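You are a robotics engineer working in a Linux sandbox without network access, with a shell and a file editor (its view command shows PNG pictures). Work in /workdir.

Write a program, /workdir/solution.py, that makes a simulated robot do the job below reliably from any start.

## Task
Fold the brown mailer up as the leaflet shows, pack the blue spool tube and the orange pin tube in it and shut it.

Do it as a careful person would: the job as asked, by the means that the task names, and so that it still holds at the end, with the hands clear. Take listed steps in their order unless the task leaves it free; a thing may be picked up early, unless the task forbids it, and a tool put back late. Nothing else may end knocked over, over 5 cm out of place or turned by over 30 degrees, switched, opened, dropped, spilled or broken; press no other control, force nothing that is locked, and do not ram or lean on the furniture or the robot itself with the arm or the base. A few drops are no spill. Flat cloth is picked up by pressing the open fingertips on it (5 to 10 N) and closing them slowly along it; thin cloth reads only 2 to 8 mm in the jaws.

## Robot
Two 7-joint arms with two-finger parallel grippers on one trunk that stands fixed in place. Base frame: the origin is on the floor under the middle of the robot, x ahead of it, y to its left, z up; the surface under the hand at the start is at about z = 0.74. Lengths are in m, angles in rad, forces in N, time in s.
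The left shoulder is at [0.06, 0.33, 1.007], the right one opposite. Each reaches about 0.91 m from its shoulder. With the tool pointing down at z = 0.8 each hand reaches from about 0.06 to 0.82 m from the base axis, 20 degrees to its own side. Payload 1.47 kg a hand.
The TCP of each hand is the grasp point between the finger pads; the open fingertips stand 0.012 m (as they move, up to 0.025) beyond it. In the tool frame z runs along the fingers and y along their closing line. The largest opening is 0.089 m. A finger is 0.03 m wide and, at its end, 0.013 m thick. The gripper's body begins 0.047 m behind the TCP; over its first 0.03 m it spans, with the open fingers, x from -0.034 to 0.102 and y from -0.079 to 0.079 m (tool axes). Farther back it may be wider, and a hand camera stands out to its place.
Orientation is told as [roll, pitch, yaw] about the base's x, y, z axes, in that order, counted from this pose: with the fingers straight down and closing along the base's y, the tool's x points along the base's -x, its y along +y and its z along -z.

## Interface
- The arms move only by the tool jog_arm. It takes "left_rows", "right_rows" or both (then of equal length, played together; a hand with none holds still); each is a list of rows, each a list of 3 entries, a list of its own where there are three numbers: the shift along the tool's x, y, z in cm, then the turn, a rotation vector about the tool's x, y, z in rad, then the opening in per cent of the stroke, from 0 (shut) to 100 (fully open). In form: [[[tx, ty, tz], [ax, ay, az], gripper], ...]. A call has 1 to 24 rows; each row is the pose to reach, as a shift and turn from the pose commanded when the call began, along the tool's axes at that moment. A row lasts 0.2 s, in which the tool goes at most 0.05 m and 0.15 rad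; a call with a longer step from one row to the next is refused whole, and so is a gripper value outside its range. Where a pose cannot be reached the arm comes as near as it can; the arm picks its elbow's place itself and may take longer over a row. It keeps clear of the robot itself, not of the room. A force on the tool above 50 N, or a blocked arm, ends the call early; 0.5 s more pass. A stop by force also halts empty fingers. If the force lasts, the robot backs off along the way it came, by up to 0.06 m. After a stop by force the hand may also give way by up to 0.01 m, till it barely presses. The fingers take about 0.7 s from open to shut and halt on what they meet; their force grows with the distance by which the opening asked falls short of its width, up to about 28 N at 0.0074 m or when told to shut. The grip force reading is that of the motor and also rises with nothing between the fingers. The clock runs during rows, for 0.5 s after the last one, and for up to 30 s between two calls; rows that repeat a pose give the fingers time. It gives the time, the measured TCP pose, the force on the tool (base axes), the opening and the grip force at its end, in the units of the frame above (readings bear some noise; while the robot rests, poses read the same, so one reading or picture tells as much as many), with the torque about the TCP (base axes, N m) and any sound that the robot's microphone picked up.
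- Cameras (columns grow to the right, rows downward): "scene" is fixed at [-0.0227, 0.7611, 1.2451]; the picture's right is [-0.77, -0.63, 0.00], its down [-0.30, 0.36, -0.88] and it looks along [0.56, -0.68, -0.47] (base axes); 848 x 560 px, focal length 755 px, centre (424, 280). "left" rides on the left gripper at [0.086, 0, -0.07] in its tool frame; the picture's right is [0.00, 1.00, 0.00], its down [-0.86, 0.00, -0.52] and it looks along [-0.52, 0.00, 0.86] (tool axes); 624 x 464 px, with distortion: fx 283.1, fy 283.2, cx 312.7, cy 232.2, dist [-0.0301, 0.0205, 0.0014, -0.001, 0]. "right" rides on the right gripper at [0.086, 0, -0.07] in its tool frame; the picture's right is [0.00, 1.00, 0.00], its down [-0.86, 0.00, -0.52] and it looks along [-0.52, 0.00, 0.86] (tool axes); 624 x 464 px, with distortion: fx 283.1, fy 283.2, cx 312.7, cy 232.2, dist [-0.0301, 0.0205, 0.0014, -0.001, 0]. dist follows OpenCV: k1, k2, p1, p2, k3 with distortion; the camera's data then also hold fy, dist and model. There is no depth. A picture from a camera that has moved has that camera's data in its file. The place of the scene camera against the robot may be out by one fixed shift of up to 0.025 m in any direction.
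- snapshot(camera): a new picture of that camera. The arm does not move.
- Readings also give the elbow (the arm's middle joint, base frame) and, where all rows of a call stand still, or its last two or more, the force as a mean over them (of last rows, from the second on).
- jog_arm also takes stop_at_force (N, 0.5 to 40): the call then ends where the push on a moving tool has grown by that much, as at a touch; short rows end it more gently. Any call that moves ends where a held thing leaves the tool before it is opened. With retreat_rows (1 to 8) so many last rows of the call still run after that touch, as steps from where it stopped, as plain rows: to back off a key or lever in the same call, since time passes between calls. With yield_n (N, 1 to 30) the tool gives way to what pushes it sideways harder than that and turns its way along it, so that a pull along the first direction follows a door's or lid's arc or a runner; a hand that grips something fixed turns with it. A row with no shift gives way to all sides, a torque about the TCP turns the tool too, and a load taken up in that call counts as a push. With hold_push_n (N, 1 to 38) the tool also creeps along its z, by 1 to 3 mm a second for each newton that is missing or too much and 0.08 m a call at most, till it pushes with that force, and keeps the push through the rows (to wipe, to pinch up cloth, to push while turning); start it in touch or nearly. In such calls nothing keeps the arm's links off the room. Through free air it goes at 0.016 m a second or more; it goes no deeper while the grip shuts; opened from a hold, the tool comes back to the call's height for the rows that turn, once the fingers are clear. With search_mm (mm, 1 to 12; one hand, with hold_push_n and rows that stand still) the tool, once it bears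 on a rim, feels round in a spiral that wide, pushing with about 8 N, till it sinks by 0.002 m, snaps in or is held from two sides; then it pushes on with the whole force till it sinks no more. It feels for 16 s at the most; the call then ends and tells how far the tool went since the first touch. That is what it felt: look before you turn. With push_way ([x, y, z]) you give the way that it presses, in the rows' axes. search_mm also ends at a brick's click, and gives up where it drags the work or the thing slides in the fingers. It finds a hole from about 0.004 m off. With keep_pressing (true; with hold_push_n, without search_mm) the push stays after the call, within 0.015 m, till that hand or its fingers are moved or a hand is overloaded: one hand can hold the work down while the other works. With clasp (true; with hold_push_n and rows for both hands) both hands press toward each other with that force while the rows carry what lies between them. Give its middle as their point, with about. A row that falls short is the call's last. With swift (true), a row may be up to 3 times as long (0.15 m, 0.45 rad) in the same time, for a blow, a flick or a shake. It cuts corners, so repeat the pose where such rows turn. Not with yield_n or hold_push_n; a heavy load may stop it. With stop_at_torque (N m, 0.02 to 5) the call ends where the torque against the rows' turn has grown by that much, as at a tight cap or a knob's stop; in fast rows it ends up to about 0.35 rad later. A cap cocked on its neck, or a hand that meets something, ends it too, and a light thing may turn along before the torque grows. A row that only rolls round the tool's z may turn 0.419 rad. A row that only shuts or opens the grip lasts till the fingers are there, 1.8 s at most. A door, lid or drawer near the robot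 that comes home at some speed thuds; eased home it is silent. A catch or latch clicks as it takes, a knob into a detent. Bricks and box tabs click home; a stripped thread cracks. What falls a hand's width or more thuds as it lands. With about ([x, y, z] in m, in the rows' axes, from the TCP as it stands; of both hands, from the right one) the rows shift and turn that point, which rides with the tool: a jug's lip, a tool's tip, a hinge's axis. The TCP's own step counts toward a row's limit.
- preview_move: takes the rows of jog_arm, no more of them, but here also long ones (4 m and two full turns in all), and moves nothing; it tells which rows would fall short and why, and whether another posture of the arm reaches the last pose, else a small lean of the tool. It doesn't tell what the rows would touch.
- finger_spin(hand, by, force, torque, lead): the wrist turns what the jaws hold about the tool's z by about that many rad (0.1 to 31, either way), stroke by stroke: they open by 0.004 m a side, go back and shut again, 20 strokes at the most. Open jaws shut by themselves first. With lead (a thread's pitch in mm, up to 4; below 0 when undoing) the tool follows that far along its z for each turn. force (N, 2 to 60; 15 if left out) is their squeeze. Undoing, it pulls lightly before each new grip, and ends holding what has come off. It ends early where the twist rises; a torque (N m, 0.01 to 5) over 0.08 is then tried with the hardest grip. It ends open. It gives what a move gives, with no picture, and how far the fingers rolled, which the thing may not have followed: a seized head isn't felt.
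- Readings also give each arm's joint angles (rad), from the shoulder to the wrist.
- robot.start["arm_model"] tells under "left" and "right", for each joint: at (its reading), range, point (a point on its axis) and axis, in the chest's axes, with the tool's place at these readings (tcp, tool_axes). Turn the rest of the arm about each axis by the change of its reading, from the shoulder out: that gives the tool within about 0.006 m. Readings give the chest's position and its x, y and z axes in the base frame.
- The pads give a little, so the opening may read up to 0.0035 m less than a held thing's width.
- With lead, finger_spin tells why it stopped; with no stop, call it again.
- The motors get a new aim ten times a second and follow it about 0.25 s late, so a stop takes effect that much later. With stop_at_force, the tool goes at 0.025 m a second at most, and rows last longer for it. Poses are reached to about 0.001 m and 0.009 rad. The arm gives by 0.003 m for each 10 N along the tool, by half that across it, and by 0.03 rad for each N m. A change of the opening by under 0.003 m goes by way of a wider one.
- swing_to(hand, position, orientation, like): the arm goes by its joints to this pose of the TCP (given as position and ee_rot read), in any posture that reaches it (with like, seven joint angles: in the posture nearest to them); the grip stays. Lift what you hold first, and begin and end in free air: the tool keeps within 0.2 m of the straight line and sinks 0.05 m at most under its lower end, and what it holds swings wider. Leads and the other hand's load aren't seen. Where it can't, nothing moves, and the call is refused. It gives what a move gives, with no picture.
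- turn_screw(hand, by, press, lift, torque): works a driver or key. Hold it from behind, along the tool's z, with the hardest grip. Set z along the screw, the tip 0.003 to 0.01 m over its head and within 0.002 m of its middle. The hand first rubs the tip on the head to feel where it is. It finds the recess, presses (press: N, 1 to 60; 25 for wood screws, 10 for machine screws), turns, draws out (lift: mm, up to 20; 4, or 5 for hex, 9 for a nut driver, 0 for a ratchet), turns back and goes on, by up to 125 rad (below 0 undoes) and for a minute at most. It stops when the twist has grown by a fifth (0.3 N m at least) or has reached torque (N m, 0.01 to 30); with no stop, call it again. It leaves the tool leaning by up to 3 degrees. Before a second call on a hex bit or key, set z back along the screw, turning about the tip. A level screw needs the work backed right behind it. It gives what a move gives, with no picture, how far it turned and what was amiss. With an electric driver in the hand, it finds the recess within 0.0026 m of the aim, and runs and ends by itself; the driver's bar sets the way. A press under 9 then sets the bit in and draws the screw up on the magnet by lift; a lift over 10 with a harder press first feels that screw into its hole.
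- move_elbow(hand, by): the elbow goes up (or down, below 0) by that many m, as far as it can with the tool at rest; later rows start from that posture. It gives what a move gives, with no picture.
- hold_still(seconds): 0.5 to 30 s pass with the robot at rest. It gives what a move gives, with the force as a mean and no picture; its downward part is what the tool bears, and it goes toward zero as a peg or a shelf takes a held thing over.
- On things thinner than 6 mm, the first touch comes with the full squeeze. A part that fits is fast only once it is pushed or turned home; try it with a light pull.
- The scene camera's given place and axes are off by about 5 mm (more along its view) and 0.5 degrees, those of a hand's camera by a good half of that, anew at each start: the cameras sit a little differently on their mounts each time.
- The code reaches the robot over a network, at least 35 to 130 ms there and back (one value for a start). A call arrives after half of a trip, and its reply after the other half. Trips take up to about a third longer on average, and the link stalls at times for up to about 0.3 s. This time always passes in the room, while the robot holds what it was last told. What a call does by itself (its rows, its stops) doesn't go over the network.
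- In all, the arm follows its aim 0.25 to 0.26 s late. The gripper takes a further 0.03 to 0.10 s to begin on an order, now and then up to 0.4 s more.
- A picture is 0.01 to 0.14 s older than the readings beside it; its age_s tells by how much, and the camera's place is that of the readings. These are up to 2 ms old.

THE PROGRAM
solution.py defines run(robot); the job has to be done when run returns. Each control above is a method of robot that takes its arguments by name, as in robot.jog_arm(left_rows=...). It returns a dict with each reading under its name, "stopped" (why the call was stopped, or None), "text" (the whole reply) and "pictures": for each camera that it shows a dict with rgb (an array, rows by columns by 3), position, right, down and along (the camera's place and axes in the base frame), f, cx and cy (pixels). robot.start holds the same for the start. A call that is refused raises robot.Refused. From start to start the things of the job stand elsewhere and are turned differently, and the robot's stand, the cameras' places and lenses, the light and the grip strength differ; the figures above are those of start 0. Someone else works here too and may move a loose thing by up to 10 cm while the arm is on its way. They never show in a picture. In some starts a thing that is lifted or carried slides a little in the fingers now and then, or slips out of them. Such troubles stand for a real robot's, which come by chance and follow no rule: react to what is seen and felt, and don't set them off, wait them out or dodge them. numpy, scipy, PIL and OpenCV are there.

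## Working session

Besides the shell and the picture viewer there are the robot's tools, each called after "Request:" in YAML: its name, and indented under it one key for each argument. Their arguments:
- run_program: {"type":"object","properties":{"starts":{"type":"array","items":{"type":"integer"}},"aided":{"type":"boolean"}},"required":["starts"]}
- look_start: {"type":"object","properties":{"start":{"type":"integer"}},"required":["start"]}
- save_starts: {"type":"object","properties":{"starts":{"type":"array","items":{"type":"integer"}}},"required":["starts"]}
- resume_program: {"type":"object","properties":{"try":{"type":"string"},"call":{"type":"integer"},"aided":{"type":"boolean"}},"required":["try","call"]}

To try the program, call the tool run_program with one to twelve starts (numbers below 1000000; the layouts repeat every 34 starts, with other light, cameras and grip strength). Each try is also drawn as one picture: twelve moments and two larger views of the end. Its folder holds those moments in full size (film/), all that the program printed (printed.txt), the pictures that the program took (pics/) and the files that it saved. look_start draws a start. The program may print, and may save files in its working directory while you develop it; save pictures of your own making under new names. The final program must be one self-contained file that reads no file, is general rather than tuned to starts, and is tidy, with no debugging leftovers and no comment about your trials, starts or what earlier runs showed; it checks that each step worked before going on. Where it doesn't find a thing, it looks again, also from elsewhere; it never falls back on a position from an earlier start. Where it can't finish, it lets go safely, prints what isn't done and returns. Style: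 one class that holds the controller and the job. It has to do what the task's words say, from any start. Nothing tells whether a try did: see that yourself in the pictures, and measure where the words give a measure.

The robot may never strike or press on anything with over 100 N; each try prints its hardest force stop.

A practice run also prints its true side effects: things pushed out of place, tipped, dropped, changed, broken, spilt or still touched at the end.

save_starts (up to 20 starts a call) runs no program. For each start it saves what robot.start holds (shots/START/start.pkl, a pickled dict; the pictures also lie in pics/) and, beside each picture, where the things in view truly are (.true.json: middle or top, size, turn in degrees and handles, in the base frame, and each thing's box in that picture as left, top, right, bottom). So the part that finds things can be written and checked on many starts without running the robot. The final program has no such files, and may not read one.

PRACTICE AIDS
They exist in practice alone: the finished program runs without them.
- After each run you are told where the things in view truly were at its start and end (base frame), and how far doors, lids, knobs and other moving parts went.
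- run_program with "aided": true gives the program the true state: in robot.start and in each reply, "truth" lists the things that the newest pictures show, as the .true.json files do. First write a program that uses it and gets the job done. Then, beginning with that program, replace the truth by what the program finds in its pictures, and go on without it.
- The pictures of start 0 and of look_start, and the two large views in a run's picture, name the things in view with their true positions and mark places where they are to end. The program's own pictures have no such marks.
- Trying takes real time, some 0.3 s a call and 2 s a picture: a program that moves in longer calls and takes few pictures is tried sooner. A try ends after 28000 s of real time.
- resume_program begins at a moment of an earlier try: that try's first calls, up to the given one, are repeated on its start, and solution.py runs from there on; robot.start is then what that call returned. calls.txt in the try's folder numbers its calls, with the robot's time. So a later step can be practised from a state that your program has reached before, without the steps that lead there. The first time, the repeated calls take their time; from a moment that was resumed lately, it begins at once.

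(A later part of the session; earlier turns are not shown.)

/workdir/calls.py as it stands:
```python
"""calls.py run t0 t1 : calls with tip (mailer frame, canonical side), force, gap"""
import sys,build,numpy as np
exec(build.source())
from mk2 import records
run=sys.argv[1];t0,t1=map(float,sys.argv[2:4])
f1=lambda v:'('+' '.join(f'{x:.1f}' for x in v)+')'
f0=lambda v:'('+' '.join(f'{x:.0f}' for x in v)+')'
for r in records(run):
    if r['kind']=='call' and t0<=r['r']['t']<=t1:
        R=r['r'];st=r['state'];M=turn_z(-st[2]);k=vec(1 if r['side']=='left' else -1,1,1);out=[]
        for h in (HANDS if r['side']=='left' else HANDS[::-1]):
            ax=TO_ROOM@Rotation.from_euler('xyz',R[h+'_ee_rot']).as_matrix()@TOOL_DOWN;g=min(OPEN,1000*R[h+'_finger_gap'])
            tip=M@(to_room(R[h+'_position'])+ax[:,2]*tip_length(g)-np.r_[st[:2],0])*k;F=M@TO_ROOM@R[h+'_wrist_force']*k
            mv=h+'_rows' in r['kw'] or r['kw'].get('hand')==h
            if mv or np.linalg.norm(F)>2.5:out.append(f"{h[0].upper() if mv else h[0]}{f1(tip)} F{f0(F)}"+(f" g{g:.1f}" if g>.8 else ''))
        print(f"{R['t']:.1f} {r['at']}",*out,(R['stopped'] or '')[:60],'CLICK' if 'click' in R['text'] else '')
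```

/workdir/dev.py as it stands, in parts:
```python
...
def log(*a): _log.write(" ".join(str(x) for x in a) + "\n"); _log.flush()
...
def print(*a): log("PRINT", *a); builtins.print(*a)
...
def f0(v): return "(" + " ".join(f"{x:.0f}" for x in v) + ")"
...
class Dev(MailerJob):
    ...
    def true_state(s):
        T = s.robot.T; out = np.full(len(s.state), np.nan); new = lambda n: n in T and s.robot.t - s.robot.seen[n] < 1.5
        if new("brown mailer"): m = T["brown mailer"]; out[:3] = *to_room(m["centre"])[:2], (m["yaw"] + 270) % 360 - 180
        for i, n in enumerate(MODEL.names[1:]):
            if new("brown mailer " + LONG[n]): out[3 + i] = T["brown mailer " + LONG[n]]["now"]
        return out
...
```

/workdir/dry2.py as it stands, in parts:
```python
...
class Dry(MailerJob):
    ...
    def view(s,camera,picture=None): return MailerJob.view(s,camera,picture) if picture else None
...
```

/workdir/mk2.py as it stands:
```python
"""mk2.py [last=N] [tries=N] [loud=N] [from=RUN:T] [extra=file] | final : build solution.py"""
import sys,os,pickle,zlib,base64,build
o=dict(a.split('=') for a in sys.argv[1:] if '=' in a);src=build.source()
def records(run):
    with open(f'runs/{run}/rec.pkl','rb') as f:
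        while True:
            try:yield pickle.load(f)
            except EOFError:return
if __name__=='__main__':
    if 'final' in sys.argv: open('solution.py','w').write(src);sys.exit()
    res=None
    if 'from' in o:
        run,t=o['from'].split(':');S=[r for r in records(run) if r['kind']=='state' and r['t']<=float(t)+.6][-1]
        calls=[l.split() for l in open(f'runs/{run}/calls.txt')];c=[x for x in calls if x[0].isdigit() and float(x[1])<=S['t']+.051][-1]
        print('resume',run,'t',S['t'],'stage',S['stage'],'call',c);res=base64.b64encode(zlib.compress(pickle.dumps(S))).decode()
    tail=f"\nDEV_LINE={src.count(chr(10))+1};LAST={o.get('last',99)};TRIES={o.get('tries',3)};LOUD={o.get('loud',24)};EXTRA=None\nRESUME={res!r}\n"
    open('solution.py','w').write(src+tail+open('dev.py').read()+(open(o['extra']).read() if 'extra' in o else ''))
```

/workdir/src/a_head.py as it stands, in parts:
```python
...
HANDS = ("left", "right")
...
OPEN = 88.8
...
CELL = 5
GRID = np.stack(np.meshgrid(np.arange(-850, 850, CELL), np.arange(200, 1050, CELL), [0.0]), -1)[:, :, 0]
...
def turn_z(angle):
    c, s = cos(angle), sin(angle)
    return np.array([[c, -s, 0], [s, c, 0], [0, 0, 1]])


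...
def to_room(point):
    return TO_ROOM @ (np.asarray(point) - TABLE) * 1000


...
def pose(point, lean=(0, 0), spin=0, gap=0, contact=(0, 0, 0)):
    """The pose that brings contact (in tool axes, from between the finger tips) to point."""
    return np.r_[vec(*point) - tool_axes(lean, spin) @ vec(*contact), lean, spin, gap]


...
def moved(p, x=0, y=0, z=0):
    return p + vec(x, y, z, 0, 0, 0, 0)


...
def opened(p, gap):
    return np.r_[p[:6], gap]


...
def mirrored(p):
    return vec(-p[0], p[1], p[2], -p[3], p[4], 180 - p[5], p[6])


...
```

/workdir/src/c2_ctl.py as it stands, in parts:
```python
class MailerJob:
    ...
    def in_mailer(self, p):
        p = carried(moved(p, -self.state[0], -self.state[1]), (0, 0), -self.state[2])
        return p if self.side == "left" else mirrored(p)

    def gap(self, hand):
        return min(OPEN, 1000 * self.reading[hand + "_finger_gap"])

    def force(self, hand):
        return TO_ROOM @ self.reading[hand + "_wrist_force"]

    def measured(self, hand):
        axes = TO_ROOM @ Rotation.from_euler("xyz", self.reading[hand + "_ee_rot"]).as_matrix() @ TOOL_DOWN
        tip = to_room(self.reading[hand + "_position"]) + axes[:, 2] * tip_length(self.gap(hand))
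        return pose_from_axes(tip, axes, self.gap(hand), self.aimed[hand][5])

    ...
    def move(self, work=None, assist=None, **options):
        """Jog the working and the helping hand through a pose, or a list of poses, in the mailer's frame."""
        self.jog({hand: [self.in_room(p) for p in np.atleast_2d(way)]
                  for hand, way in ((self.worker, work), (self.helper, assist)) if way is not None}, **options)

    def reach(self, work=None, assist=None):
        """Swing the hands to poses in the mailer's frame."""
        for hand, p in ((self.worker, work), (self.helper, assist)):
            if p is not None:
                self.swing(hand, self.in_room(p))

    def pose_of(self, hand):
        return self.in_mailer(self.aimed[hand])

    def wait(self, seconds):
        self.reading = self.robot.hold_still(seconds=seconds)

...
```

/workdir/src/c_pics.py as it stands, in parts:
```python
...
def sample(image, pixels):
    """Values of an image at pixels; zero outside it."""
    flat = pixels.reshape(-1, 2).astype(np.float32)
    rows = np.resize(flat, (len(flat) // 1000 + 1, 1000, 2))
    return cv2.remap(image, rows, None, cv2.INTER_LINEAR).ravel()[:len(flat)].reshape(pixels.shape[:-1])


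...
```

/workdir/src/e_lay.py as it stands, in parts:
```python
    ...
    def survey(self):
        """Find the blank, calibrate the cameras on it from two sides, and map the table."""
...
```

```bash
cd /workdir; for s in 0 14 22; do echo == $s; cut -c1-150 runs/045_start$s/log.txt | grep -v "tube\|edge"; done
```

```text
== 0
  survey 21 (-124.3 454.1 -11.9) err(0.7 -1.9 0.1) sh0.93
   leaflet None
foot [np.int64(395), np.int64(210), np.int64(205), np.int64(245), np.int64(245), np.int64(255)]
  track 32 (-112.6 456.6 -9.0) err(1.4 -1.4 0.0) sh0.81
   leaflet ('(-31 763 133)', -5.0, 0, 0.0)
  F (0.6 3.1 6.6) (-2.7 -5.5 5.5) (-146.1 31.5 8.1)
  track 37 (-131.2 457.9 -13.9) err(0.8 -1.1 0.1) sh0.85 tuck=0/3
   leaflet ('(-29 763 133)', -6.0, 0, 0.0)
   42 ? lF(-2 -3 5) g0.1 rF(3 2 12) g0.2 
  F (3.3 1.7 11.8) (-1.5 -3.0 4.6) (-146.4 31.8 8.1)
  track 42 (-133.8 462.8 -14.1) err(1.2 -1.2 -0.1) sh0.86
   leaflet ('(-29 766 133)', -7.0, 0, 0.0)
   45 ? lF(0 -0 1) g0.1 rF(0 2 0) g0.2 stopped in row 6 (right hand): the force on the tool passed its limit at 50 N (the readings are from after the 
  F (0.2 1.7 0.1) (0.2 -0.2 1.1) (-155.6 40.1 8.5)
  track 45 (-118.8 472.2 -9.3) err(0.2 -0.8 0.7) sh0.83
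   leaflet ('(-29 770 133)', -9.0, 0, 0.0)
   50 ? lF(0 -0 0) g0.1 rF(-1 -0 2) g0.2 stopped in row 15 (right hand): the force on the tool passed its limit at 50 N (the readings are from after t
  F (-0.7 -0.1 2.3) (0.2 -0.4 0.5) (-158.9 45.7 8.8)
  track 50 (-112.9 481.7 -7.5) err(1.1 -1.3 0.5) sh0.82
   leaflet ('(-31 781 133)', -8.0, 0, 0.0)
  F (0.6 2.8 7.2) (-0.5 0.6 -0.3) (-147.7 27.9 7.9)
  track 55 (-121.4 483.8 -8.5) err(0.6 -1.2 0.5) sh0.82
   leaflet ('(-35 782 133)', -8.0, 0, 0.0)
  F (3.5 0.0 10.0) (-0.1 0.0 0.7) (-148.6 27.7 8.1)
  track 60 (-126.3 489.0 -8.6) err(0.7 -1.0 0.4) sh0.83
   leaflet ('(-39 787 133)', -9.0, 0, 0.0)
   67 ? lF(1 -1 -1) g0.1 rF(1 0 -0) g0.2 stopped in row 13 (right hand): the force on the tool passed its limit at 50 N (the readings are from after t
  F (0.8 0.2 -0.4) (0.6 -1.1 -1.3) (-164.1 50.6 9.6)
  track 67 (-114.1 505.3 -5.8) err(0.9 -1.7 0.2) sh0.84
   leaflet ('(-41 806 133)', -6.0, 0, 0.0)
   71 ? lF(-2 1 0) g0.1 rF(3 3 10) g0.2  right hand out of reach, approached as far as the arm can: row 10 (row 10: the arm would meet the other arm; 
  F (3.1 2.7 10.2) (-1.7 0.7 0.0) (-167.2 56.5 8.1)
  track 71 (-105.8 516.8 -3.7) err(0.2 -2.2 0.3) sh0.78
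   leaflet ('(-43 821 133)', -4.0, 0, 0.0)
  survey 101 (-107.0 516.3 -3.9) err(1.0 -1.7 0.1) sh0.91
   leaflet ('(-43 821 133)', -4.0, 0, 30.700000000000003)
foot [np.int64(395), np.int64(285), np.int64(215), np.int64(215), np.int64(215), np.int64(215)]
== end t=101 real=343
== 14
  survey 15 (28.9 491.9 2.2) err(1.9 -0.1 0.2) tilt1 sh0.93
   leaflet None
foot [np.int64(395), np.int64(395), np.int64(240), np.int64(245), np.int64(240), np.int64(240)]
  track 27 (28.4 491.9 2.3) err(1.4 -0.1 0.3) tilt1 sh0.86
   leaflet ('(71 827 133)', 3.0, 0, 0.0)
   31 ? lF(-3 -23 10) g0.1 rF(2 22 0) g0.1 
  F (2.2 22.1 0.3) (-3.4 -23.0 9.5) (-148.8 43.3 10.1)
  track 31 (0.3 497.5 -6.3) err(2.3 -0.5 -0.3) tilt1 sh0.80
   leaflet ('(91 823 133)', -5.0, 0, 0.0)
   35 ? lF(-8 -34 14) g0.1 rF(5 34 -0) g0.1 
  F (4.9 33.6 -0.5) (-8.0 -33.9 13.5) (-149.1 51.1 12.5)
  track 35 (-25.1 512.3 -13.7) err(3.9 0.3 0.3) tilt1 sh0.82
   leaflet ('(105 824 133)', -12.0, 0, 0.0)
   40 ? lF(-2 -11 7) g0.1 rF(0 5 9) g0.1 
  F (0.4 4.7 8.9) (-2.1 -11.1 6.6) (-146.1 28.1 8.3)
  track 40 (-42.2 531.9 -16.8) err(1.8 -0.1 0.2) tilt1 sh0.84
   leaflet ('(104 839 133)', -14.0, 0, 0.0)
  F (2.8 2.0 9.3) (0.8 -0.6 3.8) (-148.3 27.4 8.1)
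  track 45 (-52.2 549.6 -18.0) err(1.8 -0.4 0.0) tilt1 sh0.85
   leaflet ('(101 853 133)', -15.0, 0, 0.0)
  F (3.3 1.5 8.6) (-0.7 -0.6 3.8) (-148.6 27.7 8.0)
  track 51 (-58.2 568.2 -18.6) err(1.8 -0.8 0.4) tilt1 sh0.85
   leaflet ('(98 869 133)', -16.0, 0, 0.0)
   53 ? lF(1 -1 3) g0.1 rF(-2 -5 11) g0.1  right hand out of reach, approached as far as the arm can: row 4 (row 4: the arm would meet the other arm; 
  F (-1.7 -4.7 10.8) (1.1 -0.6 3.2) (-159.5 24.1 7.8)
  track 53 (-55.6 574.9 -18.0) err(2.4 -0.1 -0.0) tilt1 sh0.85
   leaflet ('(98 877 133)', -15.0, 0, 0.0)
   55 ? lF(0 -1 3) g0.1 rF(-1 -4 10) g0.1  right hand out of reach, approached as far as the arm can: row 1 (row 1: the arm would meet the other arm; 
  F (-1.0 -3.9 9.8) (0.1 -1.3 2.7) (-159.4 15.7 7.8)
  track 55 (-55.5 575.1 -18.0) err(2.5 -0.9 0.0) tilt1 sh0.86
   leaflet ('(98 878 133)', -16.0, 0, 0.0)
   57 ? lF(1 -0 4) g0.1 rF(-2 -2 8) g0.1  right hand out of reach, approached as far as the arm can: row 1 (row 1: the arm would meet the other arm; s
  F (-1.8 -2.4 8.1) (0.9 -0.2 4.5) (-159.6 15.6 8.0)
  track 57 (-55.3 575.1 -17.9) err(2.7 -0.9 0.1) tilt1 sh0.85
   leaflet ('(98 878 133)', -16.0, 0, 0.0)
  survey 90 (-55.5 574.3 -17.9) err(1.5 -0.7 0.1) tilt1 sh0.93
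   leaflet ('(98 878 133)', -16.0, 0, 32.8)
foot [np.int64(320), np.int64(335), np.int64(235), np.int64(245), np.int64(250), np.int64(250)]
== end t=90 real=224
== 22
  survey 15 (-183.9 482.0 -29.3) err(-0.9 1.0 0.7) tilt1 sh0.93
   leaflet ('(-45 782 133)', -11.0, 0, 14.9)
foot [np.int64(190), np.int64(185), np.int64(190), np.int64(285), np.int64(300), np.int64(395)]
  track 26 (-176.5 488.8 -26.4) err(-0.5 0.8 0.6) tilt1 sh0.85 tuck=0/3
   leaflet ('(-45 784 133)', -13.0, 0, 0.0)
  F (0.6 3.8 6.7) (-3.2 -4.8 4.6) (-143.8 30.9 8.2)
  track 30 (-186.1 498.9 -25.2) err(-1.1 0.9 -0.2) tilt1 sh0.86 tuck=0/3
   leaflet ('(-40 787 133)', -14.0, 0, 0.0)
   32 ? lF(0 -0 0) g0.0 rF(-0 0 1) g0.0 stopped in row 3 (right hand): the force on the tool passed its limit at 50 N (the readings are from after the
  F (-0.1 0.4 0.8) (0.2 -0.1 0.4) (-158.8 25.5 9.1)
  track 32 (-182.4 500.0 -24.2) err(-1.4 1.0 -0.2) sh0.85
   leaflet ('(-40 789 133)', -14.0, 0, 0.0)
   38 ? lF(-0 -2 1) g0.0 rF(6 1 16) g0.0 
  F (5.8 0.7 15.6) (-0.4 -1.6 1.3) (-147.8 29.4 8.2)
  track 38 (-184.2 505.8 -23.3) err(-0.2 0.8 0.7) sh0.85
   leaflet ('(-44 791 133)', -16.0, 0, 0.0)
   43 ? lF(0 0 -0) g0.0 rF(-0 -0 -0) g0.0 stopped in row 17 (right hand): the force on the tool passed its limit at 50 N (the readings are from after 
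  F (-0.3 -0.4 -0.4) (0.1 0.5 -0.5) (-153.8 38.5 8.8)
  track 43 (-180.3 513.5 -21.6) err(-0.3 0.5 0.4) sh0.84
   leaflet ('(-45 799 133)', -17.0, 0, 0.0)
   47 ? lF(0 0 0) g0.0 rF(-1 1 3) g0.0 stopped in row 6 (right hand): the force on the tool passed its limit at 50 N (the readings are from after the 
  F (-0.8 0.7 2.7) (0.3 0.0 0.5) (-161.4 45.2 8.9)
  track 47 (-175.8 516.5 -20.2) err(-0.8 0.5 0.8) sh0.83
   leaflet ('(-46 802 133)', -17.0, 0, 0.0)
   49 ? lF(1 0 1) g0.0 rF(-1 -3 6) g0.0  right hand out of reach, approached as far as the arm can: row 4 (row 4: the arm would meet the other arm; sh
  F (-1.2 -3.4 6.4) (0.6 0.1 1.0) (-164.0 50.4 8.5)
  track 49 (-173.3 518.1 -19.5) err(-0.3 0.1 0.5) sh0.82
   leaflet ('(-46 803 133)', -17.0, 0, 0.0)
   51 ? lF(0 0 1) g0.0 rF(-1 -0 4) g0.0  right hand out of reach, approached as far as the arm can: row 1 (row 1: the arm would meet the other arm; sh
  F (-1.0 -0.3 4.0) (0.3 0.2 0.7) (-163.1 47.1 8.3)
  track 51 (-173.2 518.2 -19.2) err(-1.2 0.2 0.8) sh0.83
   leaflet ('(-47 802 133)', -17.0, 0, 0.0)
   53 ? lF(0 -0 -1) g0.0 rF(2 -1 9) g0.0  right hand out of reach, approached as far as the arm can: row 1 (row 1: the arm would meet the other arm; s
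  F (1.6 -1.4 9.2) (0.2 -0.2 -0.9) (-163.5 46.9 8.3)
  track 53 (-173.2 518.1 -19.1) err(-1.2 0.1 -0.1) sh0.83
   leaflet ('(-47 802 133)', -17.0, 0, 0.0)
  survey 85 (-168.2 517.9 -17.7) err(-1.2 0.9 0.3) sh0.92
   leaflet ('(-47 802 133)', -17.0, 0, 31.799999999999997)
foot [np.int64(350), np.int64(210), np.int64(215), np.int64(215), np.int64(215), np.int64(215)]
== end t=85 real=293
```

View /workdir/runs/045_start14/film.png

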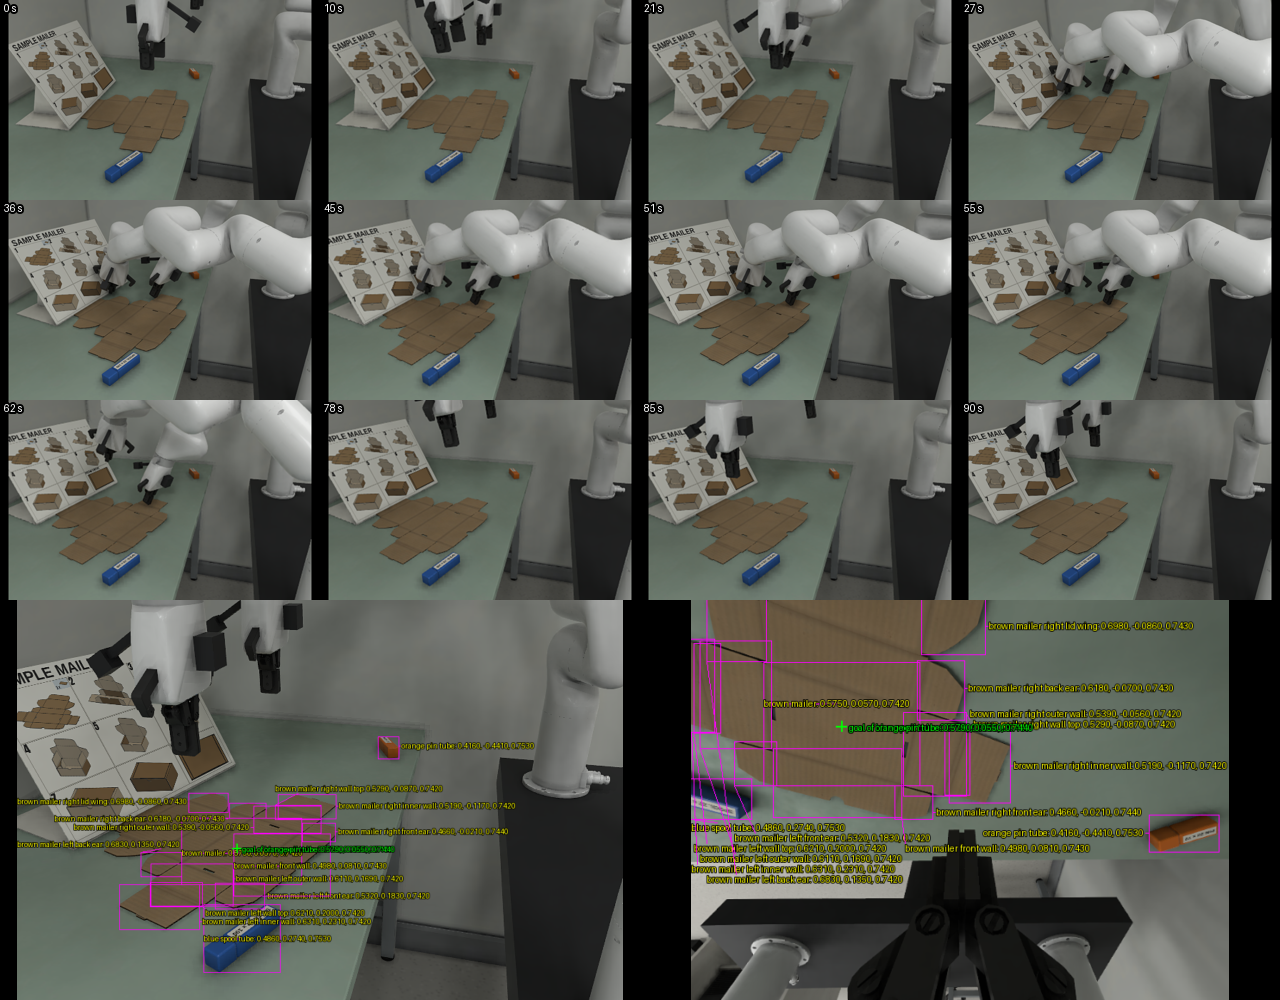

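```bash
cd /workdir
cat > x2.py <<'E'

def EXTRA(s):
    s.move(*(opened(s.pose_of(h), 0) for h in (s.worker, s.helper)))
    s.wait(25)
    s.survey()
    def ahead(x):
        ys = np.arange(120, 400, 1)
        points = s.state[:2] + np.c_[0 * ys + x, ys] @ turn_z(s.state[2])[:2, :2].T
        clear = sample(s.clear.astype(np.float32), (points - GRID[0, 0, :2]) / CELL) > 0.5
        return int(ys[np.r_[clear[:-1], 0].argmin()])
    def leaf():
        s.view("scene"); L = s.robot.T.get("leaflet"); t = s.true_state()
        if L:
            c = to_room(L["centre"]); a = L["yaw"] + 90
            foot = c[:2] + turn_z(a)[:2, :2] @ (0, -96.5); rel = turn_z(-t[2])[:2, :2] @ (foot - t[:2])
            log(f"   t{s.robot.t:.0f} leaflet", f0(c[:2]), a, "blank", f0(t[:3]), "foot@0 %.1f" % (rel[1] - rel[0] * np.tan(np.radians(a - t[2]))), "rel", a - t[2], s.robot.t - s.robot.seen["leaflet"] > .1,
                *(f"{h[0]}F{f0(s.force(h))} g{s.gap(h):.1f} {f0(s.in_mailer(s.measured(h))[:3])}" for h in HANDS))
    foot = [ahead(-140), ahead(140)]
    log("foot", foot); leaf()
    def at(x, y, z, gap=0):
        p = pose((-x, y, z + 1.2), (0, -10), 180, gap, (0, -gap / 2, 0))
        return p
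    def both(f, **k):
        try: s.move(f(foot[0]), [mirrored(p) for p in np.atleast_2d(f(foot[1]))], **k)
        except Setback: pass
    s.reach(at(150, foot[0] - 30, 100), mirrored(at(150, foot[1] - 30, 100)))
    both(lambda f: [at(150, f - 20, 15)], hold=1); leaf()
    both(lambda f: [at(150, f - 14, -2), at(150, f - 8, -2)], speed=5, hold=1); leaf()
    both(lambda f: [at(128, f - 8, -3)], speed=4, hold=1); leaf()
    both(lambda f: [at(128, f - 8, -13)], speed=4, hold=1); leaf()
    for i in range(16):
        g = [min(OPEN, s.gap(h) + 12) for h in HANDS]
        ps = [opened(at(128, f - 8 - (s.gap(h)) * 0.87, -13, s.gap(h)), a) for f, a, h in zip(foot, g, HANDS)]
        try: s.move(ps[0], mirrored(ps[1]), speed=5, hold=12)
        except Setback: pass
        leaf()
        if min(s.gap(h) for h in HANDS) > 80: break
    s.move(*(opened(s.pose_of(h), max(0, s.gap(h) - 10)) for h in HANDS))
    s.move(*(moved(s.pose_of(h), 0, -25, 120) for h in HANDS)); leaf()
E
python3 mk2.py extra=x2.py loud=45
```

```text
(no output)
```

Request:
run_program:
  starts: [0,14,22]
  aided: true

```text
start 0: the program ran to its end; ended at 95 s after 40 calls; force stops 0; side effects: none; picture: runs/046_start0/film.png
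truly, at the start (base frame, m): brown mailer middle [0.44, 0.126, 0.742], turned -102.0 degrees; blue spool tube middle [0.382, 0.394, 0.753], turned 134.0 degrees; brown mailer inside top [0.444, 0.125, 0.743], turned -102.0 degrees; orange pin tube middle [0.481, -0.125, 0.753], turned 177.0 degrees; brown mailer left inner wall middle [0.478, 0.305, 0.742], turned to 0.1 degrees (shut 90.0, open 0.0); brown mailer left wall top middle [0.471, 0.273, 0.742], turned to -0.2 degrees (shut 90.0, open 0.0); brown mailer right inner wall middle [0.403, -0.053, 0.742], turned to 0.1 degrees (shut 90.0, open 0.0); brown mailer left outer wall middle [0.464, 0.241, 0.742], turned to -0.4 degrees (shut 90.0, open 0.0); brown mailer right wall top middle [0.409, -0.022, 0.742], turned to 0.1 degrees (shut 90.0, open 0.0); brown mailer right back ear middle [0.496, 0.004, 0.742], turned to 0.8 degrees (shut 90.0, open 0.0); brown mailer right outer wall middle [0.416, 0.01, 0.741], turned to 0.4 degrees (shut 90.0, open 0.0); brown mailer left front ear middle [0.384, 0.247, 0.742], turned to -0.0 degrees (shut 90.0, open 0.0); brown mailer left back ear middle [0.54, 0.215, 0.742], turned to -0.0 degrees (shut 90.0, open 0.0); brown mailer right lid wing middle [0.577, -0.004, 0.742], turned to 0.5 degrees (shut 90.0, open 0.0); brown mailer right front ear middle [0.34, 0.037, 0.742], turned to 0.6 degrees (shut 90.0, open 0.0); brown mailer back wall middle [0.52, 0.109, 0.742], turned to -0.0 degrees (shut 90.0, open 0.0)
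truly, at the end (base frame, m): brown mailer middle [0.479, 0.09, 0.742], turned -94.0 degrees; blue spool tube middle [0.382, 0.394, 0.753], turned 134.0 degrees; brown mailer inside top [0.483, 0.09, 0.743], turned -94.0 degrees; orange pin tube middle [0.482, -0.142, 0.753], turned -179.0 degrees; brown mailer left lid wing middle [0.647, 0.176, 0.743], turned to 0.8 degrees (shut 90.0, open 0.0); brown mailer right lid wing middle [0.632, -0.02, 0.743], turned to -1.1 degrees (shut 90.0, open 0.0); brown mailer left back ear middle [0.567, 0.191, 0.742], turned to 0.1 degrees (shut 90.0, open 0.0); brown mailer right back ear middle [0.55, -0.023, 0.742], turned to 0.7 degrees (shut 90.0, open 0.0); brown mailer lid middle [0.639, 0.078, 0.743], turned to 0.5 degrees (shut 90.0, open 0.0); brown mailer left wall top middle [0.491, 0.241, 0.742], turned to -0.1 degrees (shut 90.0, open 0.0); brown mailer left outer wall middle [0.488, 0.208, 0.742], turned to 0.1 degrees (shut 90.0, open 0.0); leaflet middle [0.781, 0.024, 0.873], turned -94.0 degrees; brown mailer back wall middle [0.56, 0.084, 0.742], turned to 0.4 degrees (shut 90.0, open 0.0); brown mailer right outer wall middle [0.47, -0.027, 0.742], turned to 0.0 degrees (shut 90.0, open 0.0); brown mailer left inner wall middle [0.493, 0.273, 0.742], turned to 0.2 degrees (shut 90.0, open 0.0); brown mailer right wall top middle [0.468, -0.06, 0.742], turned to -0.1 degrees (shut 90.0, open 0.0)
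truly, parts that move: brown mailer left inner wall turns from 90 (shut) to 0 (open) degrees: 0.1 at the start, 0.1 to 0.3 on the way, 0.2 at the end; brown mailer left wall top turns from 90 (shut) to 0 (open) degrees: -0.2 at the start, -0.2 to 0.1 on the way, -0.1 at the end; brown mailer right inner wall turns from 90 (shut) to 0 (open) degrees: 0.1 at the start, 0 to 0.1 on the way, 0.1 at the end; brown mailer left outer wall turns from 90 (shut) to 0 (open) degrees: -0.4 at the start, -0.6 to 0.4 on the way, 0.1 at the end; brown mailer right wall top turns from 90 (shut) to 0 (open) degrees: 0.1 at the start, -0.1 to 0.1 on the way, -0.1 at the end; brown mailer right back ear turns from 90 (shut) to 0 (open) degrees: 0.8 at the start, 0.7 to 0.8 on the way, 0.7 at the end; brown mailer right outer wall turns from 90 (shut) to 0 (open) degrees: 0.4 at the start, -0.4 to 0.4 on the way, 0 at the end; brown mailer left front ear turns from 90 (shut) to 0 (open) degrees: -0 at the start, -0 to -0 on the way, -0 at the end

start 14: the program ran to its end; ended at 83 s after 38 calls; force stops 0; side effects: none; picture: runs/046_start14/film.png
truly, at the start (base frame, m): brown mailer middle [0.492, -0.027, 0.742], turned -88.0 degrees; blue spool tube middle [0.482, 0.264, 0.753], turned 66.0 degrees; brown mailer inside top [0.496, -0.027, 0.744], turned -88.0 degrees; orange pin tube middle [0.416, -0.441, 0.753], turned 117.0 degrees; brown mailer left inner wall middle [0.485, 0.155, 0.742], turned to 0.1 degrees (shut 90.0, open 0.0); brown mailer left wall top middle [0.487, 0.123, 0.742], turned to 0.1 degrees (shut 90.0, open 0.0); brown mailer left front ear middle [0.409, 0.077, 0.742], turned to 1.2 degrees (shut 90.0, open 0.0);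 brown mailer left outer wall middle [0.488, 0.09, 0.742], turned to 0.8 degrees (shut 90.0, open 0.0); brown mailer left back ear middle [0.568, 0.083, 0.742], turned to 0.6 degrees (shut 90.0, open 0.0); brown mailer front wall middle [0.412, -0.031, 0.742], turned to -0.0 degrees (shut 90.0, open 0.0); brown mailer left lid wing middle [0.649, 0.077, 0.742], turned to 0.6 degrees (shut 90.0, open 0.0); brown mailer back wall middle [0.574, -0.024, 0.742], turned to -0.0 degrees (shut 90.0, open 0.0); brown mailer right front ear middle [0.417, -0.138, 0.743], turned to -0.0 degrees (shut 90.0, open 0.0); brown mailer right inner wall middle [0.5, -0.21, 0.744], turned to -0.0 degrees (shut 90.0, open 0.0); brown mailer right wall top middle [0.498, -0.178, 0.743], turned to -0.1 degrees (shut 90.0, open 0.0); brown mailer right outer wall middle [0.497, -0.145, 0.743], turned to -0.4 degrees (shut 90.0, open 0.0)
truly, at the end (base frame, m): brown mailer middle [0.513, -0.028, 0.742], turned -87.0 degrees; blue spool tube middle [0.482, 0.264, 0.753], turned 66.0 degrees; brown mailer inside top [0.517, -0.028, 0.744], turned -87.0 degrees; orange pin tube middle [0.416, -0.441, 0.753], turned 117.0 degrees; brown mailer right lid wing middle [0.678, -0.119, 0.743], turned to -1.5 degrees (shut 90.0, open 0.0); brown mailer left lid wing middle [0.668, 0.078, 0.742], turned to 0.6 degrees (shut 90.0, open 0.0); brown mailer left back ear middle [0.587, 0.083, 0.742], turned to 0.6 degrees (shut 90.0, open 0.0); brown mailer right back ear middle [0.598, -0.132, 0.743], turned to -0.0 degrees (shut 90.0, open 0.0); brown mailer lid middle [0.673, -0.02, 0.742], turned to -0.0 degrees (shut 90.0, open 0.0); leaflet middle [0.846, -0.07, 0.873], turned -87.0 degrees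; brown mailer back wall middle [0.594, -0.024, 0.742], turned to -0.1 degrees (shut 90.0, open 0.0); brown mailer tuck flap middle [0.749, -0.017, 0.743], turned to 1.4 degrees (shut 90.0, open 0.0); brown mailer left outer wall middle [0.507, 0.09, 0.742], turned to 0.6 degrees (shut 90.0, open 0.0); brown mailer right outer wall middle [0.519, -0.146, 0.743], turned to -0.4 degrees (shut 90.0, open 0.0); brown mailer left wall top middle [0.505, 0.123, 0.742], turned to 0.1 degrees (shut 90.0, open 0.0); brown mailer right wall top middle [0.52, -0.179, 0.744], turned to -0.1 degrees (shut 90.0, open 0.0)
truly, parts that move: brown mailer left inner wall turns from 90 (shut) to 0 (open) degrees: 0.1 at the start, 0.1 to 0.1 on the way, 0.1 at the end; brown mailer left wall top turns from 90 (shut) to 0 (open) degrees: 0.1 at the start, 0.1 to 0.1 on the way, 0.1 at the end; brown mailer left front ear turns from 90 (shut) to 0 (open) degrees: 1.2 at the start, 1.2 to 1.2 on the way, 1.2 at the end; brown mailer left outer wall turns from 90 (shut) to 0 (open) degrees: 0.8 at the start, 0.6 to 0.8 on the way, 0.6 at the end; brown mailer left back ear turns from 90 (shut) to 0 (open) degrees: 0.6 at the start, 0.6 to 0.6 on the way, 0.6 at the end; brown mailer front wall turns from 90 (shut) to 0 (open) degrees: -0 at the start, -0 to -0 on the way, -0 at the end; brown mailer left lid wing turns from 90 (shut) to 0 (open) degrees: 0.6 at the start, 0.5 to 0.6 on the way, 0.6 at the end; brown mailer back wall turns from 90 (shut) to 0 (open) degrees: -0 at the start, -0.1 to -0 on the way, -0.1 at the end

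start 22: the program ran to its end; ended at 85 s after 38 calls; force stops 0; side effects: none; picture: runs/046_start22/film.png
truly, at the start (base frame, m): brown mailer middle [0.474, 0.183, 0.742], turned -119.0 degrees; blue spool tube middle [0.413, 0.409, 0.753], turned -59.0 degrees; brown mailer inside top [0.477, 0.181, 0.744], turned -119.0 degrees; orange pin tube middle [0.483, -0.335, 0.753], turned -20.0 degrees; brown mailer right back ear middle [0.491, 0.051, 0.742], turned to 0.9 degrees (shut 90.0, open 0.0); brown mailer right lid wing middle [0.566, 0.019, 0.742], turned to 0.6 degrees (shut 90.0, open 0.0); brown mailer right inner wall middle [0.385, 0.023, 0.742], turned to 0.1 degrees (shut 90.0, open 0.0); brown mailer right wall top middle [0.4, 0.051, 0.742], turned to 0.1 degrees (shut 90.0, open 0.0); brown mailer right outer wall middle [0.416, 0.08, 0.742], turned to 0.7 degrees (shut 90.0, open 0.0); brown mailer back wall middle [0.545, 0.144, 0.742], turned to -0.0 degrees (shut 90.0, open 0.0); brown mailer lid middle [0.614, 0.105, 0.743], turned to 0.2 degrees (shut 90.0, open 0.0); brown mailer right front ear middle [0.352, 0.128, 0.742], turned to 0.8 degrees (shut 90.0, open 0.0); brown mailer tuck flap middle [0.68, 0.069, 0.744], turned to 1.7 degrees (shut 90.0, open 0.0); brown mailer front wall middle [0.403, 0.222, 0.742], turned to -0.0 degrees (shut 90.0, open 0.0); leaflet middle [0.782, 0.045, 0.873], turned -101.0 degrees; brown mailer left front ear middle [0.456, 0.316, 0.743], turned to -0.0 degrees (shut 90.0, open 0.0)
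truly, at the end (base frame, m): brown mailer middle [0.501, 0.1, 0.742], turned -99.0 degrees; blue spool tube middle [0.413, 0.409, 0.753], turned -59.0 degrees; brown mailer inside top [0.505, 0.1, 0.743], turned -99.0 degrees; orange pin tube middle [0.483, -0.335, 0.753], turned -20.0 degrees; brown mailer right lid wing middle [0.644, -0.023, 0.743], turned to -0.8 degrees (shut 90.0, open 0.0); brown mailer right back ear middle [0.562, -0.018, 0.742], turned to 0.7 degrees (shut 90.0, open 0.0); brown mailer left lid wing middle [0.675, 0.172, 0.743], turned to 1.0 degrees (shut 90.0, open 0.0); brown mailer left back ear middle [0.597, 0.194, 0.742], turned to 0.0 degrees (shut 90.0, open 0.0); brown mailer lid middle [0.659, 0.075, 0.743], turned to 0.9 degrees (shut 90.0, open 0.0); brown mailer back wall middle [0.581, 0.087, 0.742], turned to 0.2 degrees (shut 90.0, open 0.0); brown mailer right outer wall middle [0.482, -0.016, 0.742], turned to 0.0 degrees (shut 90.0, open 0.0); brown mailer right wall top middle [0.477, -0.049, 0.742], turned to -0.0 degrees (shut 90.0, open 0.0); brown mailer left wall top middle [0.525, 0.249, 0.742], turned to -0.0 degrees (shut 90.0, open 0.0); brown mailer left outer wall middle [0.52, 0.217, 0.742], turned to 0.1 degrees (shut 90.0, open 0.0); brown mailer left inner wall middle [0.53, 0.281, 0.742], turned to 0.2 degrees (shut 90.0, open 0.0); brown mailer right inner wall middle [0.472, -0.08, 0.742], turned to 0.2 degrees (shut 90.0, open 0.0)
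truly, parts that move: brown mailer right back ear turns from 90 (shut) to 0 (open) degrees: 0.9 at the start, 0.7 to 1 on the way, 0.7 at the end; brown mailer right lid wing turns from 90 (shut) to 0 (open) degrees: 0.6 at the start, -2.3 to 1 on the way, -0.8 at the end; brown mailer right inner wall turns from 90 (shut) to 0 (open) degrees: 0.1 at the start, 0 to 0.2 on the way, 0.2 at the end; brown mailer right wall top turns from 90 (shut) to 0 (open) degrees: 0.1 at the start, -0.1 to 0.1 on the way, -0 at the end; brown mailer right outer wall turns from 90 (shut) to 0 (open) degrees: 0.7 at the start, 0 to 0.8 on the way, 0 at the end; brown mailer back wall turns from 90 (shut) to 0 (open) degrees: -0 at the start, -0.1 to 0.5 on the way, 0.2 at the end; brown mailer lid turns from 90 (shut) to 0 (open) degrees: 0.2 at the start, -0.5 to 1.3 on the way, 0.9 at the end; brown mailer right front ear turns from 90 (shut) to 0 (open) degrees: 0.8 at the start, 0.7 to 0.9 on the way, 0.7 at the end
```

```bash
cd /workdir; for s in 0 14 22; do echo == $s; grep -v "tube\|edge" runs/046_start$s/log.txt | sed 's/stopped in row/STOP/; s/: the force.*//; s/leaflet//; s/False//' | cut -c1-170; done
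```

```text
== 0
  survey 49 (-100.8 459.3 -5.8) err(0.2 -1.7 0.2) sh0.93
foot [211, 219]
   t58  (-32 763) -5.0 blank (-100 462 -5) foot@0 209.3 rel 0.0  lF(-1 -0 0) g0.0 (-150 191 15) rF(-0 -0 -0) g0.0 (150 199 16)
   t60  (-33 768) -5.0 blank (-99 466 -5) foot@0 210.1 rel 0.0  lF(-0 -2 4) g0.0 (-151 203 1) rF(-1 -3 3) g0.0 (149 210 1)
   t63  (-25 770) -4.0 blank (-89 468 -4) foot@0 209.2 rel 0.0  lF(-8 1 4) g0.0 (-136 205 1) rF(3 -4 17) g0.0 (127 212 5)
   t65  (-23 772) -4.0 blank (-86 470 -4) foot@0 209.2 rel 0.0  lF(-8 -4 16) g0.0 (-133 205 1) rF(4 -9 27) g0.0 (124 213 3)
   t69  (-22 776) -4.0 blank (-86 474 -4) foot@0 209.2 rel 0.0  lF(-1 1 4) g11.7 (-133 205 3) rF(3 -6 16) g11.9 (124 214 7)
   t73  (-21 777) -5.0 blank (-87 476 -4) foot@0 209.1 rel -1.0  lF(0 0 2) g24.0 (-133 201 3) rF(5 -4 17) g23.9 (124 209 7)
   t77  (-21 778) -5.0 blank (-88 477 -5) foot@0 209.2 rel 0.0  lF(-1 0 2) g36.2 (-134 197 4) rF(3 -4 12) g36.5 (124 204 8)
   t80  (-21 779) -4.0 blank (-87 478 -4) foot@0 208.4 rel 0.0  lF(-1 1 3) g48.5 (-134 192 4) rF(0 0 3) g49.0 (124 200 8)
   t84  (-23 780) -4.0 blank (-88 478 -4) foot@0 209.3 rel 0.0  lF(1 -0 2) g60.6 (-134 186 5) rF(1 -1 5) g62.1 (124 195 9)
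   t88  (-24 781) -4.0 blank (-90 479 -4) foot@0 209.4 rel 0.0  lF(-2 1 3) g72.7 (-134 182 6) rF(2 -1 5) g74.4 (124 191 9)
   t91  (-24 781) -4.0 blank (-90 479 -4) foot@0 209.4 rel 0.0  lF(0 1 2) g85.2 (-134 178 8) rF(1 1 2) g86.8 (124 186 9)
   t95  (-24 781) -4.0 blank (-90 479 -4) foot@0 209.4 rel 0.0  lF(-1 0 0) g75.3 (-132 150 125) rF(-0 0 2) g77.0 (123 159 130)
== end t=95 real=265
== 14
  survey 43 (28.9 491.9 2.2) err(1.9 -0.1 0.2) tilt1 sh0.93
foot [236, 241]
   t52  (71 827) 3.0 blank (27 492 2) foot@0 235.8 rel 1.0  lF(0 0 1) g0.0 (-150 215 16) rF(-1 -0 -1) g0.0 (151 220 17)
   t54  (71 832) 3.0 blank (27 497 2) foot@0 235.8 rel 1.0  lF(-0 -3 4) g0.0 (-149 228 1) rF(0 -3 3) g0.0 (150 233 1)
   t56  (70 833) 3.0 blank (27 499 2) foot@0 234.8 rel 1.0  lF(-4 1 6) g0.0 (-130 229 1) rF(3 -0 5) g0.0 (130 234 1)
   t58  (70 833) 3.0 blank (27 499 2) foot@0 234.8 rel 1.0  lF(-6 -9 19) g0.0 (-130 229 1) rF(6 -7 18) g0.0 (130 234 1)
   t61  (69 843) 3.0 blank (28 509 3) foot@0 234.9 rel 0.0  lF(-7 -9 17) g13.3 (-129 228 -1) rF(5 -7 18) g13.3 (130 234 0)
   t65  (69 844) 4.0 blank (28 510 3) foot@0 233.9 rel 1.0  lF(-4 1 11) g27.3 (-129 227 -2) rF(3 4 8) g27.3 (129 233 -2)
   t69  (69 844) 4.0 blank (29 510 3) foot@0 233.9 rel 1.0  lF(-3 0 9) g41.5 (-129 221 -3) rF(3 3 6) g41.7 (129 227 -3)
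   t72  (69 844) 3.0 blank (29 510 3) foot@0 234.9 rel 0.0  lF(-3 0 6) g55.5 (-129 214 -4) rF(2 2 6) g55.6 (129 219 -4)
   t76  (69 844) 3.0 blank (29 510 3) foot@0 234.9 rel 0.0  lF(-2 1 5) g70.2 (-128 207 -4) rF(0 2 3) g69.3 (128 213 -4)
   t80  (69 845) 3.0 blank (29 511 3) foot@0 234.9 rel 0.0  lF(-0 -1 3) g84.5 (-127 201 -3) rF(3 0 3) g82.7 (127 207 -4)
   t83  (70 846) 3.0 blank (28 513 3) foot@0 233.8 rel 0.0  lF(-0 -0 -0) g74.3 (-130 176 114) rF(-0 0 0) g72.7 (128 182 113)
== end t=83 real=150
== 22
  survey 44 (-157.3 483.3 -22.3) err(-1.3 1.3 -0.3) sh0.93
foot [198, 251]
   t44  (-45 782) -11.0 blank (-154 482 -22) foot@0 222.9 rel 11.0 True lF(-0 0 -0) g0.0 (-104 -43 220) rF(0 1 0) g0.0 (174 71 220)
   t53  (-48 781) -13.0 blank (-145 482 -20) foot@0 218.3 rel 7.0  lF(-0 -0 0) g0.0 (-148 179 15) rF(0 -1 -1) g0.0 (152 231 16)
   t55  (-46 789) -13.0 blank (-140 489 -19) foot@0 218.2 rel 6.0  lF(-2 -2 4) g0.0 (-151 190 1) rF(-1 -2 6) g0.0 (149 242 1)
   t58  (-40 790) -11.0 blank (-123 488 -16) foot@0 216.6 rel 5.0  lF(-2 1 5) g0.0 (-130 191 2) rF(3 -2 6) g0.0 (130 244 1)
   t59  (-40 790) -11.0 blank (-120 488 -16) foot@0 216.0 rel 5.0  lF(-5 -8 19) g0.0 (-130 191 2) rF(7 -10 20) g0.0 (129 244 1)
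   t63  (-38 798) -12.0 blank (-103 499 -12) foot@0 209.5 rel 0.0  lF(-4 -6 19) g13.3 (-130 192 1) rF(1 -4 16) g16.0 (125 244 -1)
   t67  (-38 801) -12.0 blank (-103 502 -12) foot@0 209.5 rel 0.0  lF(-1 4 9) g27.1 (-130 190 -2) rF(-1 -1 10) g30.9 (125 237 -2)
   t70  (-38 803) -11.0 blank (-103 504 -11) foot@0 209.4 rel 0.0  lF(-2 3 7) g41.8 (-129 184 -3) rF(0 -0 7) g46.5 (125 231 -3)
   t74  (-38 803) -11.0 blank (-101 504 -11) foot@0 209.0 rel 0.0 True lF(-0 2 5) g56.7 (-127 177 -4) rF(-0 -4 9) g61.6 (127 225 -3)
   t78  (-38 803) -11.0 blank (-101 504 -10) foot@0 209.1 rel -1.0 True lF(0 2 4) g71.3 (-126 169 -4) rF(2 -2 5) g76.3 (127 219 -4)
   t82  (-38 803) -11.0 blank (-103 504 -11) foot@0 209.4 rel 0.0 True lF(1 0 3) g85.2 (-128 163 -4) rF(1 1 6) g86.4 (127 215 -1)
   t85  (-38 803) -11.0 blank (-100 501 -9) foot@0 211.9 rel -2.0 True lF(-1 -0 1) g75.8 (-128 139 116) rF(0 1 1) g76.8 (127 189 116)
== end t=85 real=238
```

```bash
cd /workdir
grep -n "oran" runs/044_start29/log.txt | head; python3 calls.py 044_start29 40 53; python3 - <<'E'
from mk2 import records
for r in records('044_start29'):
    if r['kind']=='view' and 40<r['t']<70: print(round(r['t'],1),r['camera'],r['things'].get('orange pin tube',{}).get('centre'),r['things'].get('orange pin tube',{}).get('yaw'))
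E
python3 calls.py 044_start25 95 200
```

```text
4:  tube oran 15 lrslrs (177 649 35 0) err(-1.7 -0.8 -1.2 -0.0) 
12:  tube oran 42 r (180 651 36 0) err(0.6 0.9 -0.3 -0.0) 
13:  tube oran 44 r (179 651 216 0) err(0.2 1.0 -0.0 -0.0) 
16:  tube oran 52 r (180 709 41 0) err(-0.7 0.9 -0.2 -0.0) 
67:PRINT Stopped: the right wall does not lock. Not done: lock the right wall, pack the blue spool tube, pack the orange pin tube, fold the right wing, fold the left wing and the flap, shut the lid.
41.0 pick:1021 R(401.1 107.4 130.3) F(0 -1 0) g88.8  
42.1 pick:1022 R(401.9 107.1 130.6) F(-1 0 1) g54.5  
43.6 pick:1022 R(403.3 110.4 65.8) F(0 0 1) g54.5  
44.9 pick:1026 R(402.9 109.5 37.5) F(0 -0 1) g54.5  
46.5 pick:1027 R(403.2 110.7 25.8) F(1 1 1) g54.5 stopped in row 1 (right hand): the force on the tool changed 
48.1 back_off:634 L(-246.9 -151.9 148.5) F(0 0 -1) g60.0 r(403.5 110.4 26.1) F(-1 1 4) g55.1  
48.8 back_off:635 L(-247.2 -151.9 149.7) F(0 -0 -1) g60.0 r(403.5 110.4 26.1) F(0 0 3) g55.1  
51.0 back_off:634 R(403.1 109.2 93.8) F(-1 -1 -1) g65.2  
52.1 back_off:635 R(401.7 110.5 148.9) F(-0 -1 1) g65.2  
42.1 right [0.65, -0.179, 0.753] -54.0
43.6 right [0.65, -0.179, 0.753] -54.0
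52.1 right [0.708, -0.181, 0.753] -49.0
65.7 left [0.708, -0.181, 0.753] -49.0
65.7 right [0.708, -0.181, 0.753] -49.0
65.7 scene [0.708, -0.181, 0.753] -49.0
96.4 crease_back:1100 L(15.0 88.3 98.8) F(-0 0 0)  
98.0 crease_back:1101 L(15.3 87.7 16.9) F(-0 1 0) R(34.6 -128.6 -18.8) F(-0 -0 1)  
99.6 crease_back:1102 L(16.2 89.4 7.9) F(-3 -6 19)  
101.0 crease_back:1103 l(16.5 90.4 7.8) F(-3 -3 18) R(35.1 -115.0 -19.7) F(-1 -4 1)  
105.4 crease_back:1104 l(16.8 91.5 8.6) F(-1 -2 17) R(35.5 59.4 124.0) F(1 -2 0)  
110.5 crease_back:1105 l(16.8 91.5 8.4) F(-1 -2 16)  
112.2 crease_back:1106 l(16.8 91.3 8.1) F(-1 -1 17) R(34.6 -106.3 78.4) F(-1 0 0)  
113.4 crease_back:1107 L(-14.7 40.7 38.0) F(0 0 1) R(34.8 -125.8 78.4) F(1 -0 1)  
116.0 crease_back:1108 L(-16.1 19.0 3.4) F(-0 1 0)  
118.0 crease_back:1109 L(-14.6 19.8 2.9) F(-3 -3 14) R(69.5 -115.3 140.3) F(-0 0 -1)  
119.9 look:783 l(-14.5 19.8 2.9) F(-4 -3 14) R(165.2 -0.1 139.7) F(-0 -0 -0)  
123.1 fold_front:1119 l(-17.1 18.4 2.9) F(-3 -4 14) R(68.1 -131.8 91.3) F(-1 0 0)  
124.7 fold_front:1120 l(-17.1 18.5 2.9) F(-3 -3 14) R(37.6 -128.5 -19.9) F(0 0 -0)  
126.0 fold_front:1121 l(-16.4 20.4 3.0) F(-2 1 12) R(38.8 -113.7 -20.4) F(2 -3 0)  
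130.7 fold_front:1122 l(-15.3 21.3 2.9) F(1 3 10) R(43.4 -26.4 23.8) F(-1 -3 4)  
139.3 fold_front:1124 l(-15.3 21.2 2.9) F(0 4 9) r(43.4 -26.4 23.7) F(-2 -2 4)  
141.4 fold_front:1125 l(-15.4 21.1 2.9) F(0 3 10) R(119.4 -85.1 103.0) F(-0 -0 -1)  
143.7 look:783 l(-15.4 21.0 2.9) F(0 2 9) R(164.9 -0.5 140.3) F(1 -1 1)  
147.3 fold_back:1141 L(-33.1 227.7 181.2) F(-1 -0 -2)  
151.6 fold_back:1145 R(170.4 -14.9 110.4) F(0 -0 1)  
153.0 fold_back:1146 L(-33.4 227.2 103.8) F(1 0 -1) R(169.5 -4.6 14.0) F(0 -0 0)  
154.4 fold_back:1147 R(168.8 -3.2 6.3) F(-1 -3 15)  
157.8 fold_back:1148 L(14.4 3.4 141.9) F(-1 1 -1) r(168.8 -3.1 6.3) F(-1 -3 15)  
160.0 fold_back:1149 L(15.4 32.5 61.6) F(0 2 2) r(168.8 -3.0 6.3) F(-0 -3 14)  
162.6 fold_back:1150 L(15.8 7.9 39.3) F(-5 4 18) r(168.8 -3.0 6.4) F(0 -2 14)  
171.2 fold_back:1151 l(15.7 4.5 34.2) F(-4 1 9) r(168.8 -2.9 6.4) F(0 -3 15)  
173.4 fold_back:1153 L(15.0 91.2 159.4) F(1 0 -1) r(168.8 -2.8 6.3) F(0 -3 16)  
175.4 fold_back:1154 L(-212.9 59.5 170.4) F(-1 -0 -0) R(170.0 -4.3 115.4) F(-0 0 1)  
178.3 look:783 L(-164.8 0.1 140.2) F(-0 1 0)  
182.8 look:783 R(165.0 -0.4 140.2) F(-0 1 -0)  
192.7 step:1169 R(115.5 -70.4 124.5) F(0 -1 -1)  
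194.9 step:1170 R(44.9 -61.6 15.7) F(-0 -0 0) g36.1  
196.7 step:1171 R(45.0 -51.5 16.0) F(1 -1 3) g2.8  
197.9 step:1174 R(44.7 -51.0 16.0) F(1 -1 8) g2.8  
199.5 slide_to:1190 R(45.4 -54.0 17.9) F(0 0 -1) g2.8  
```

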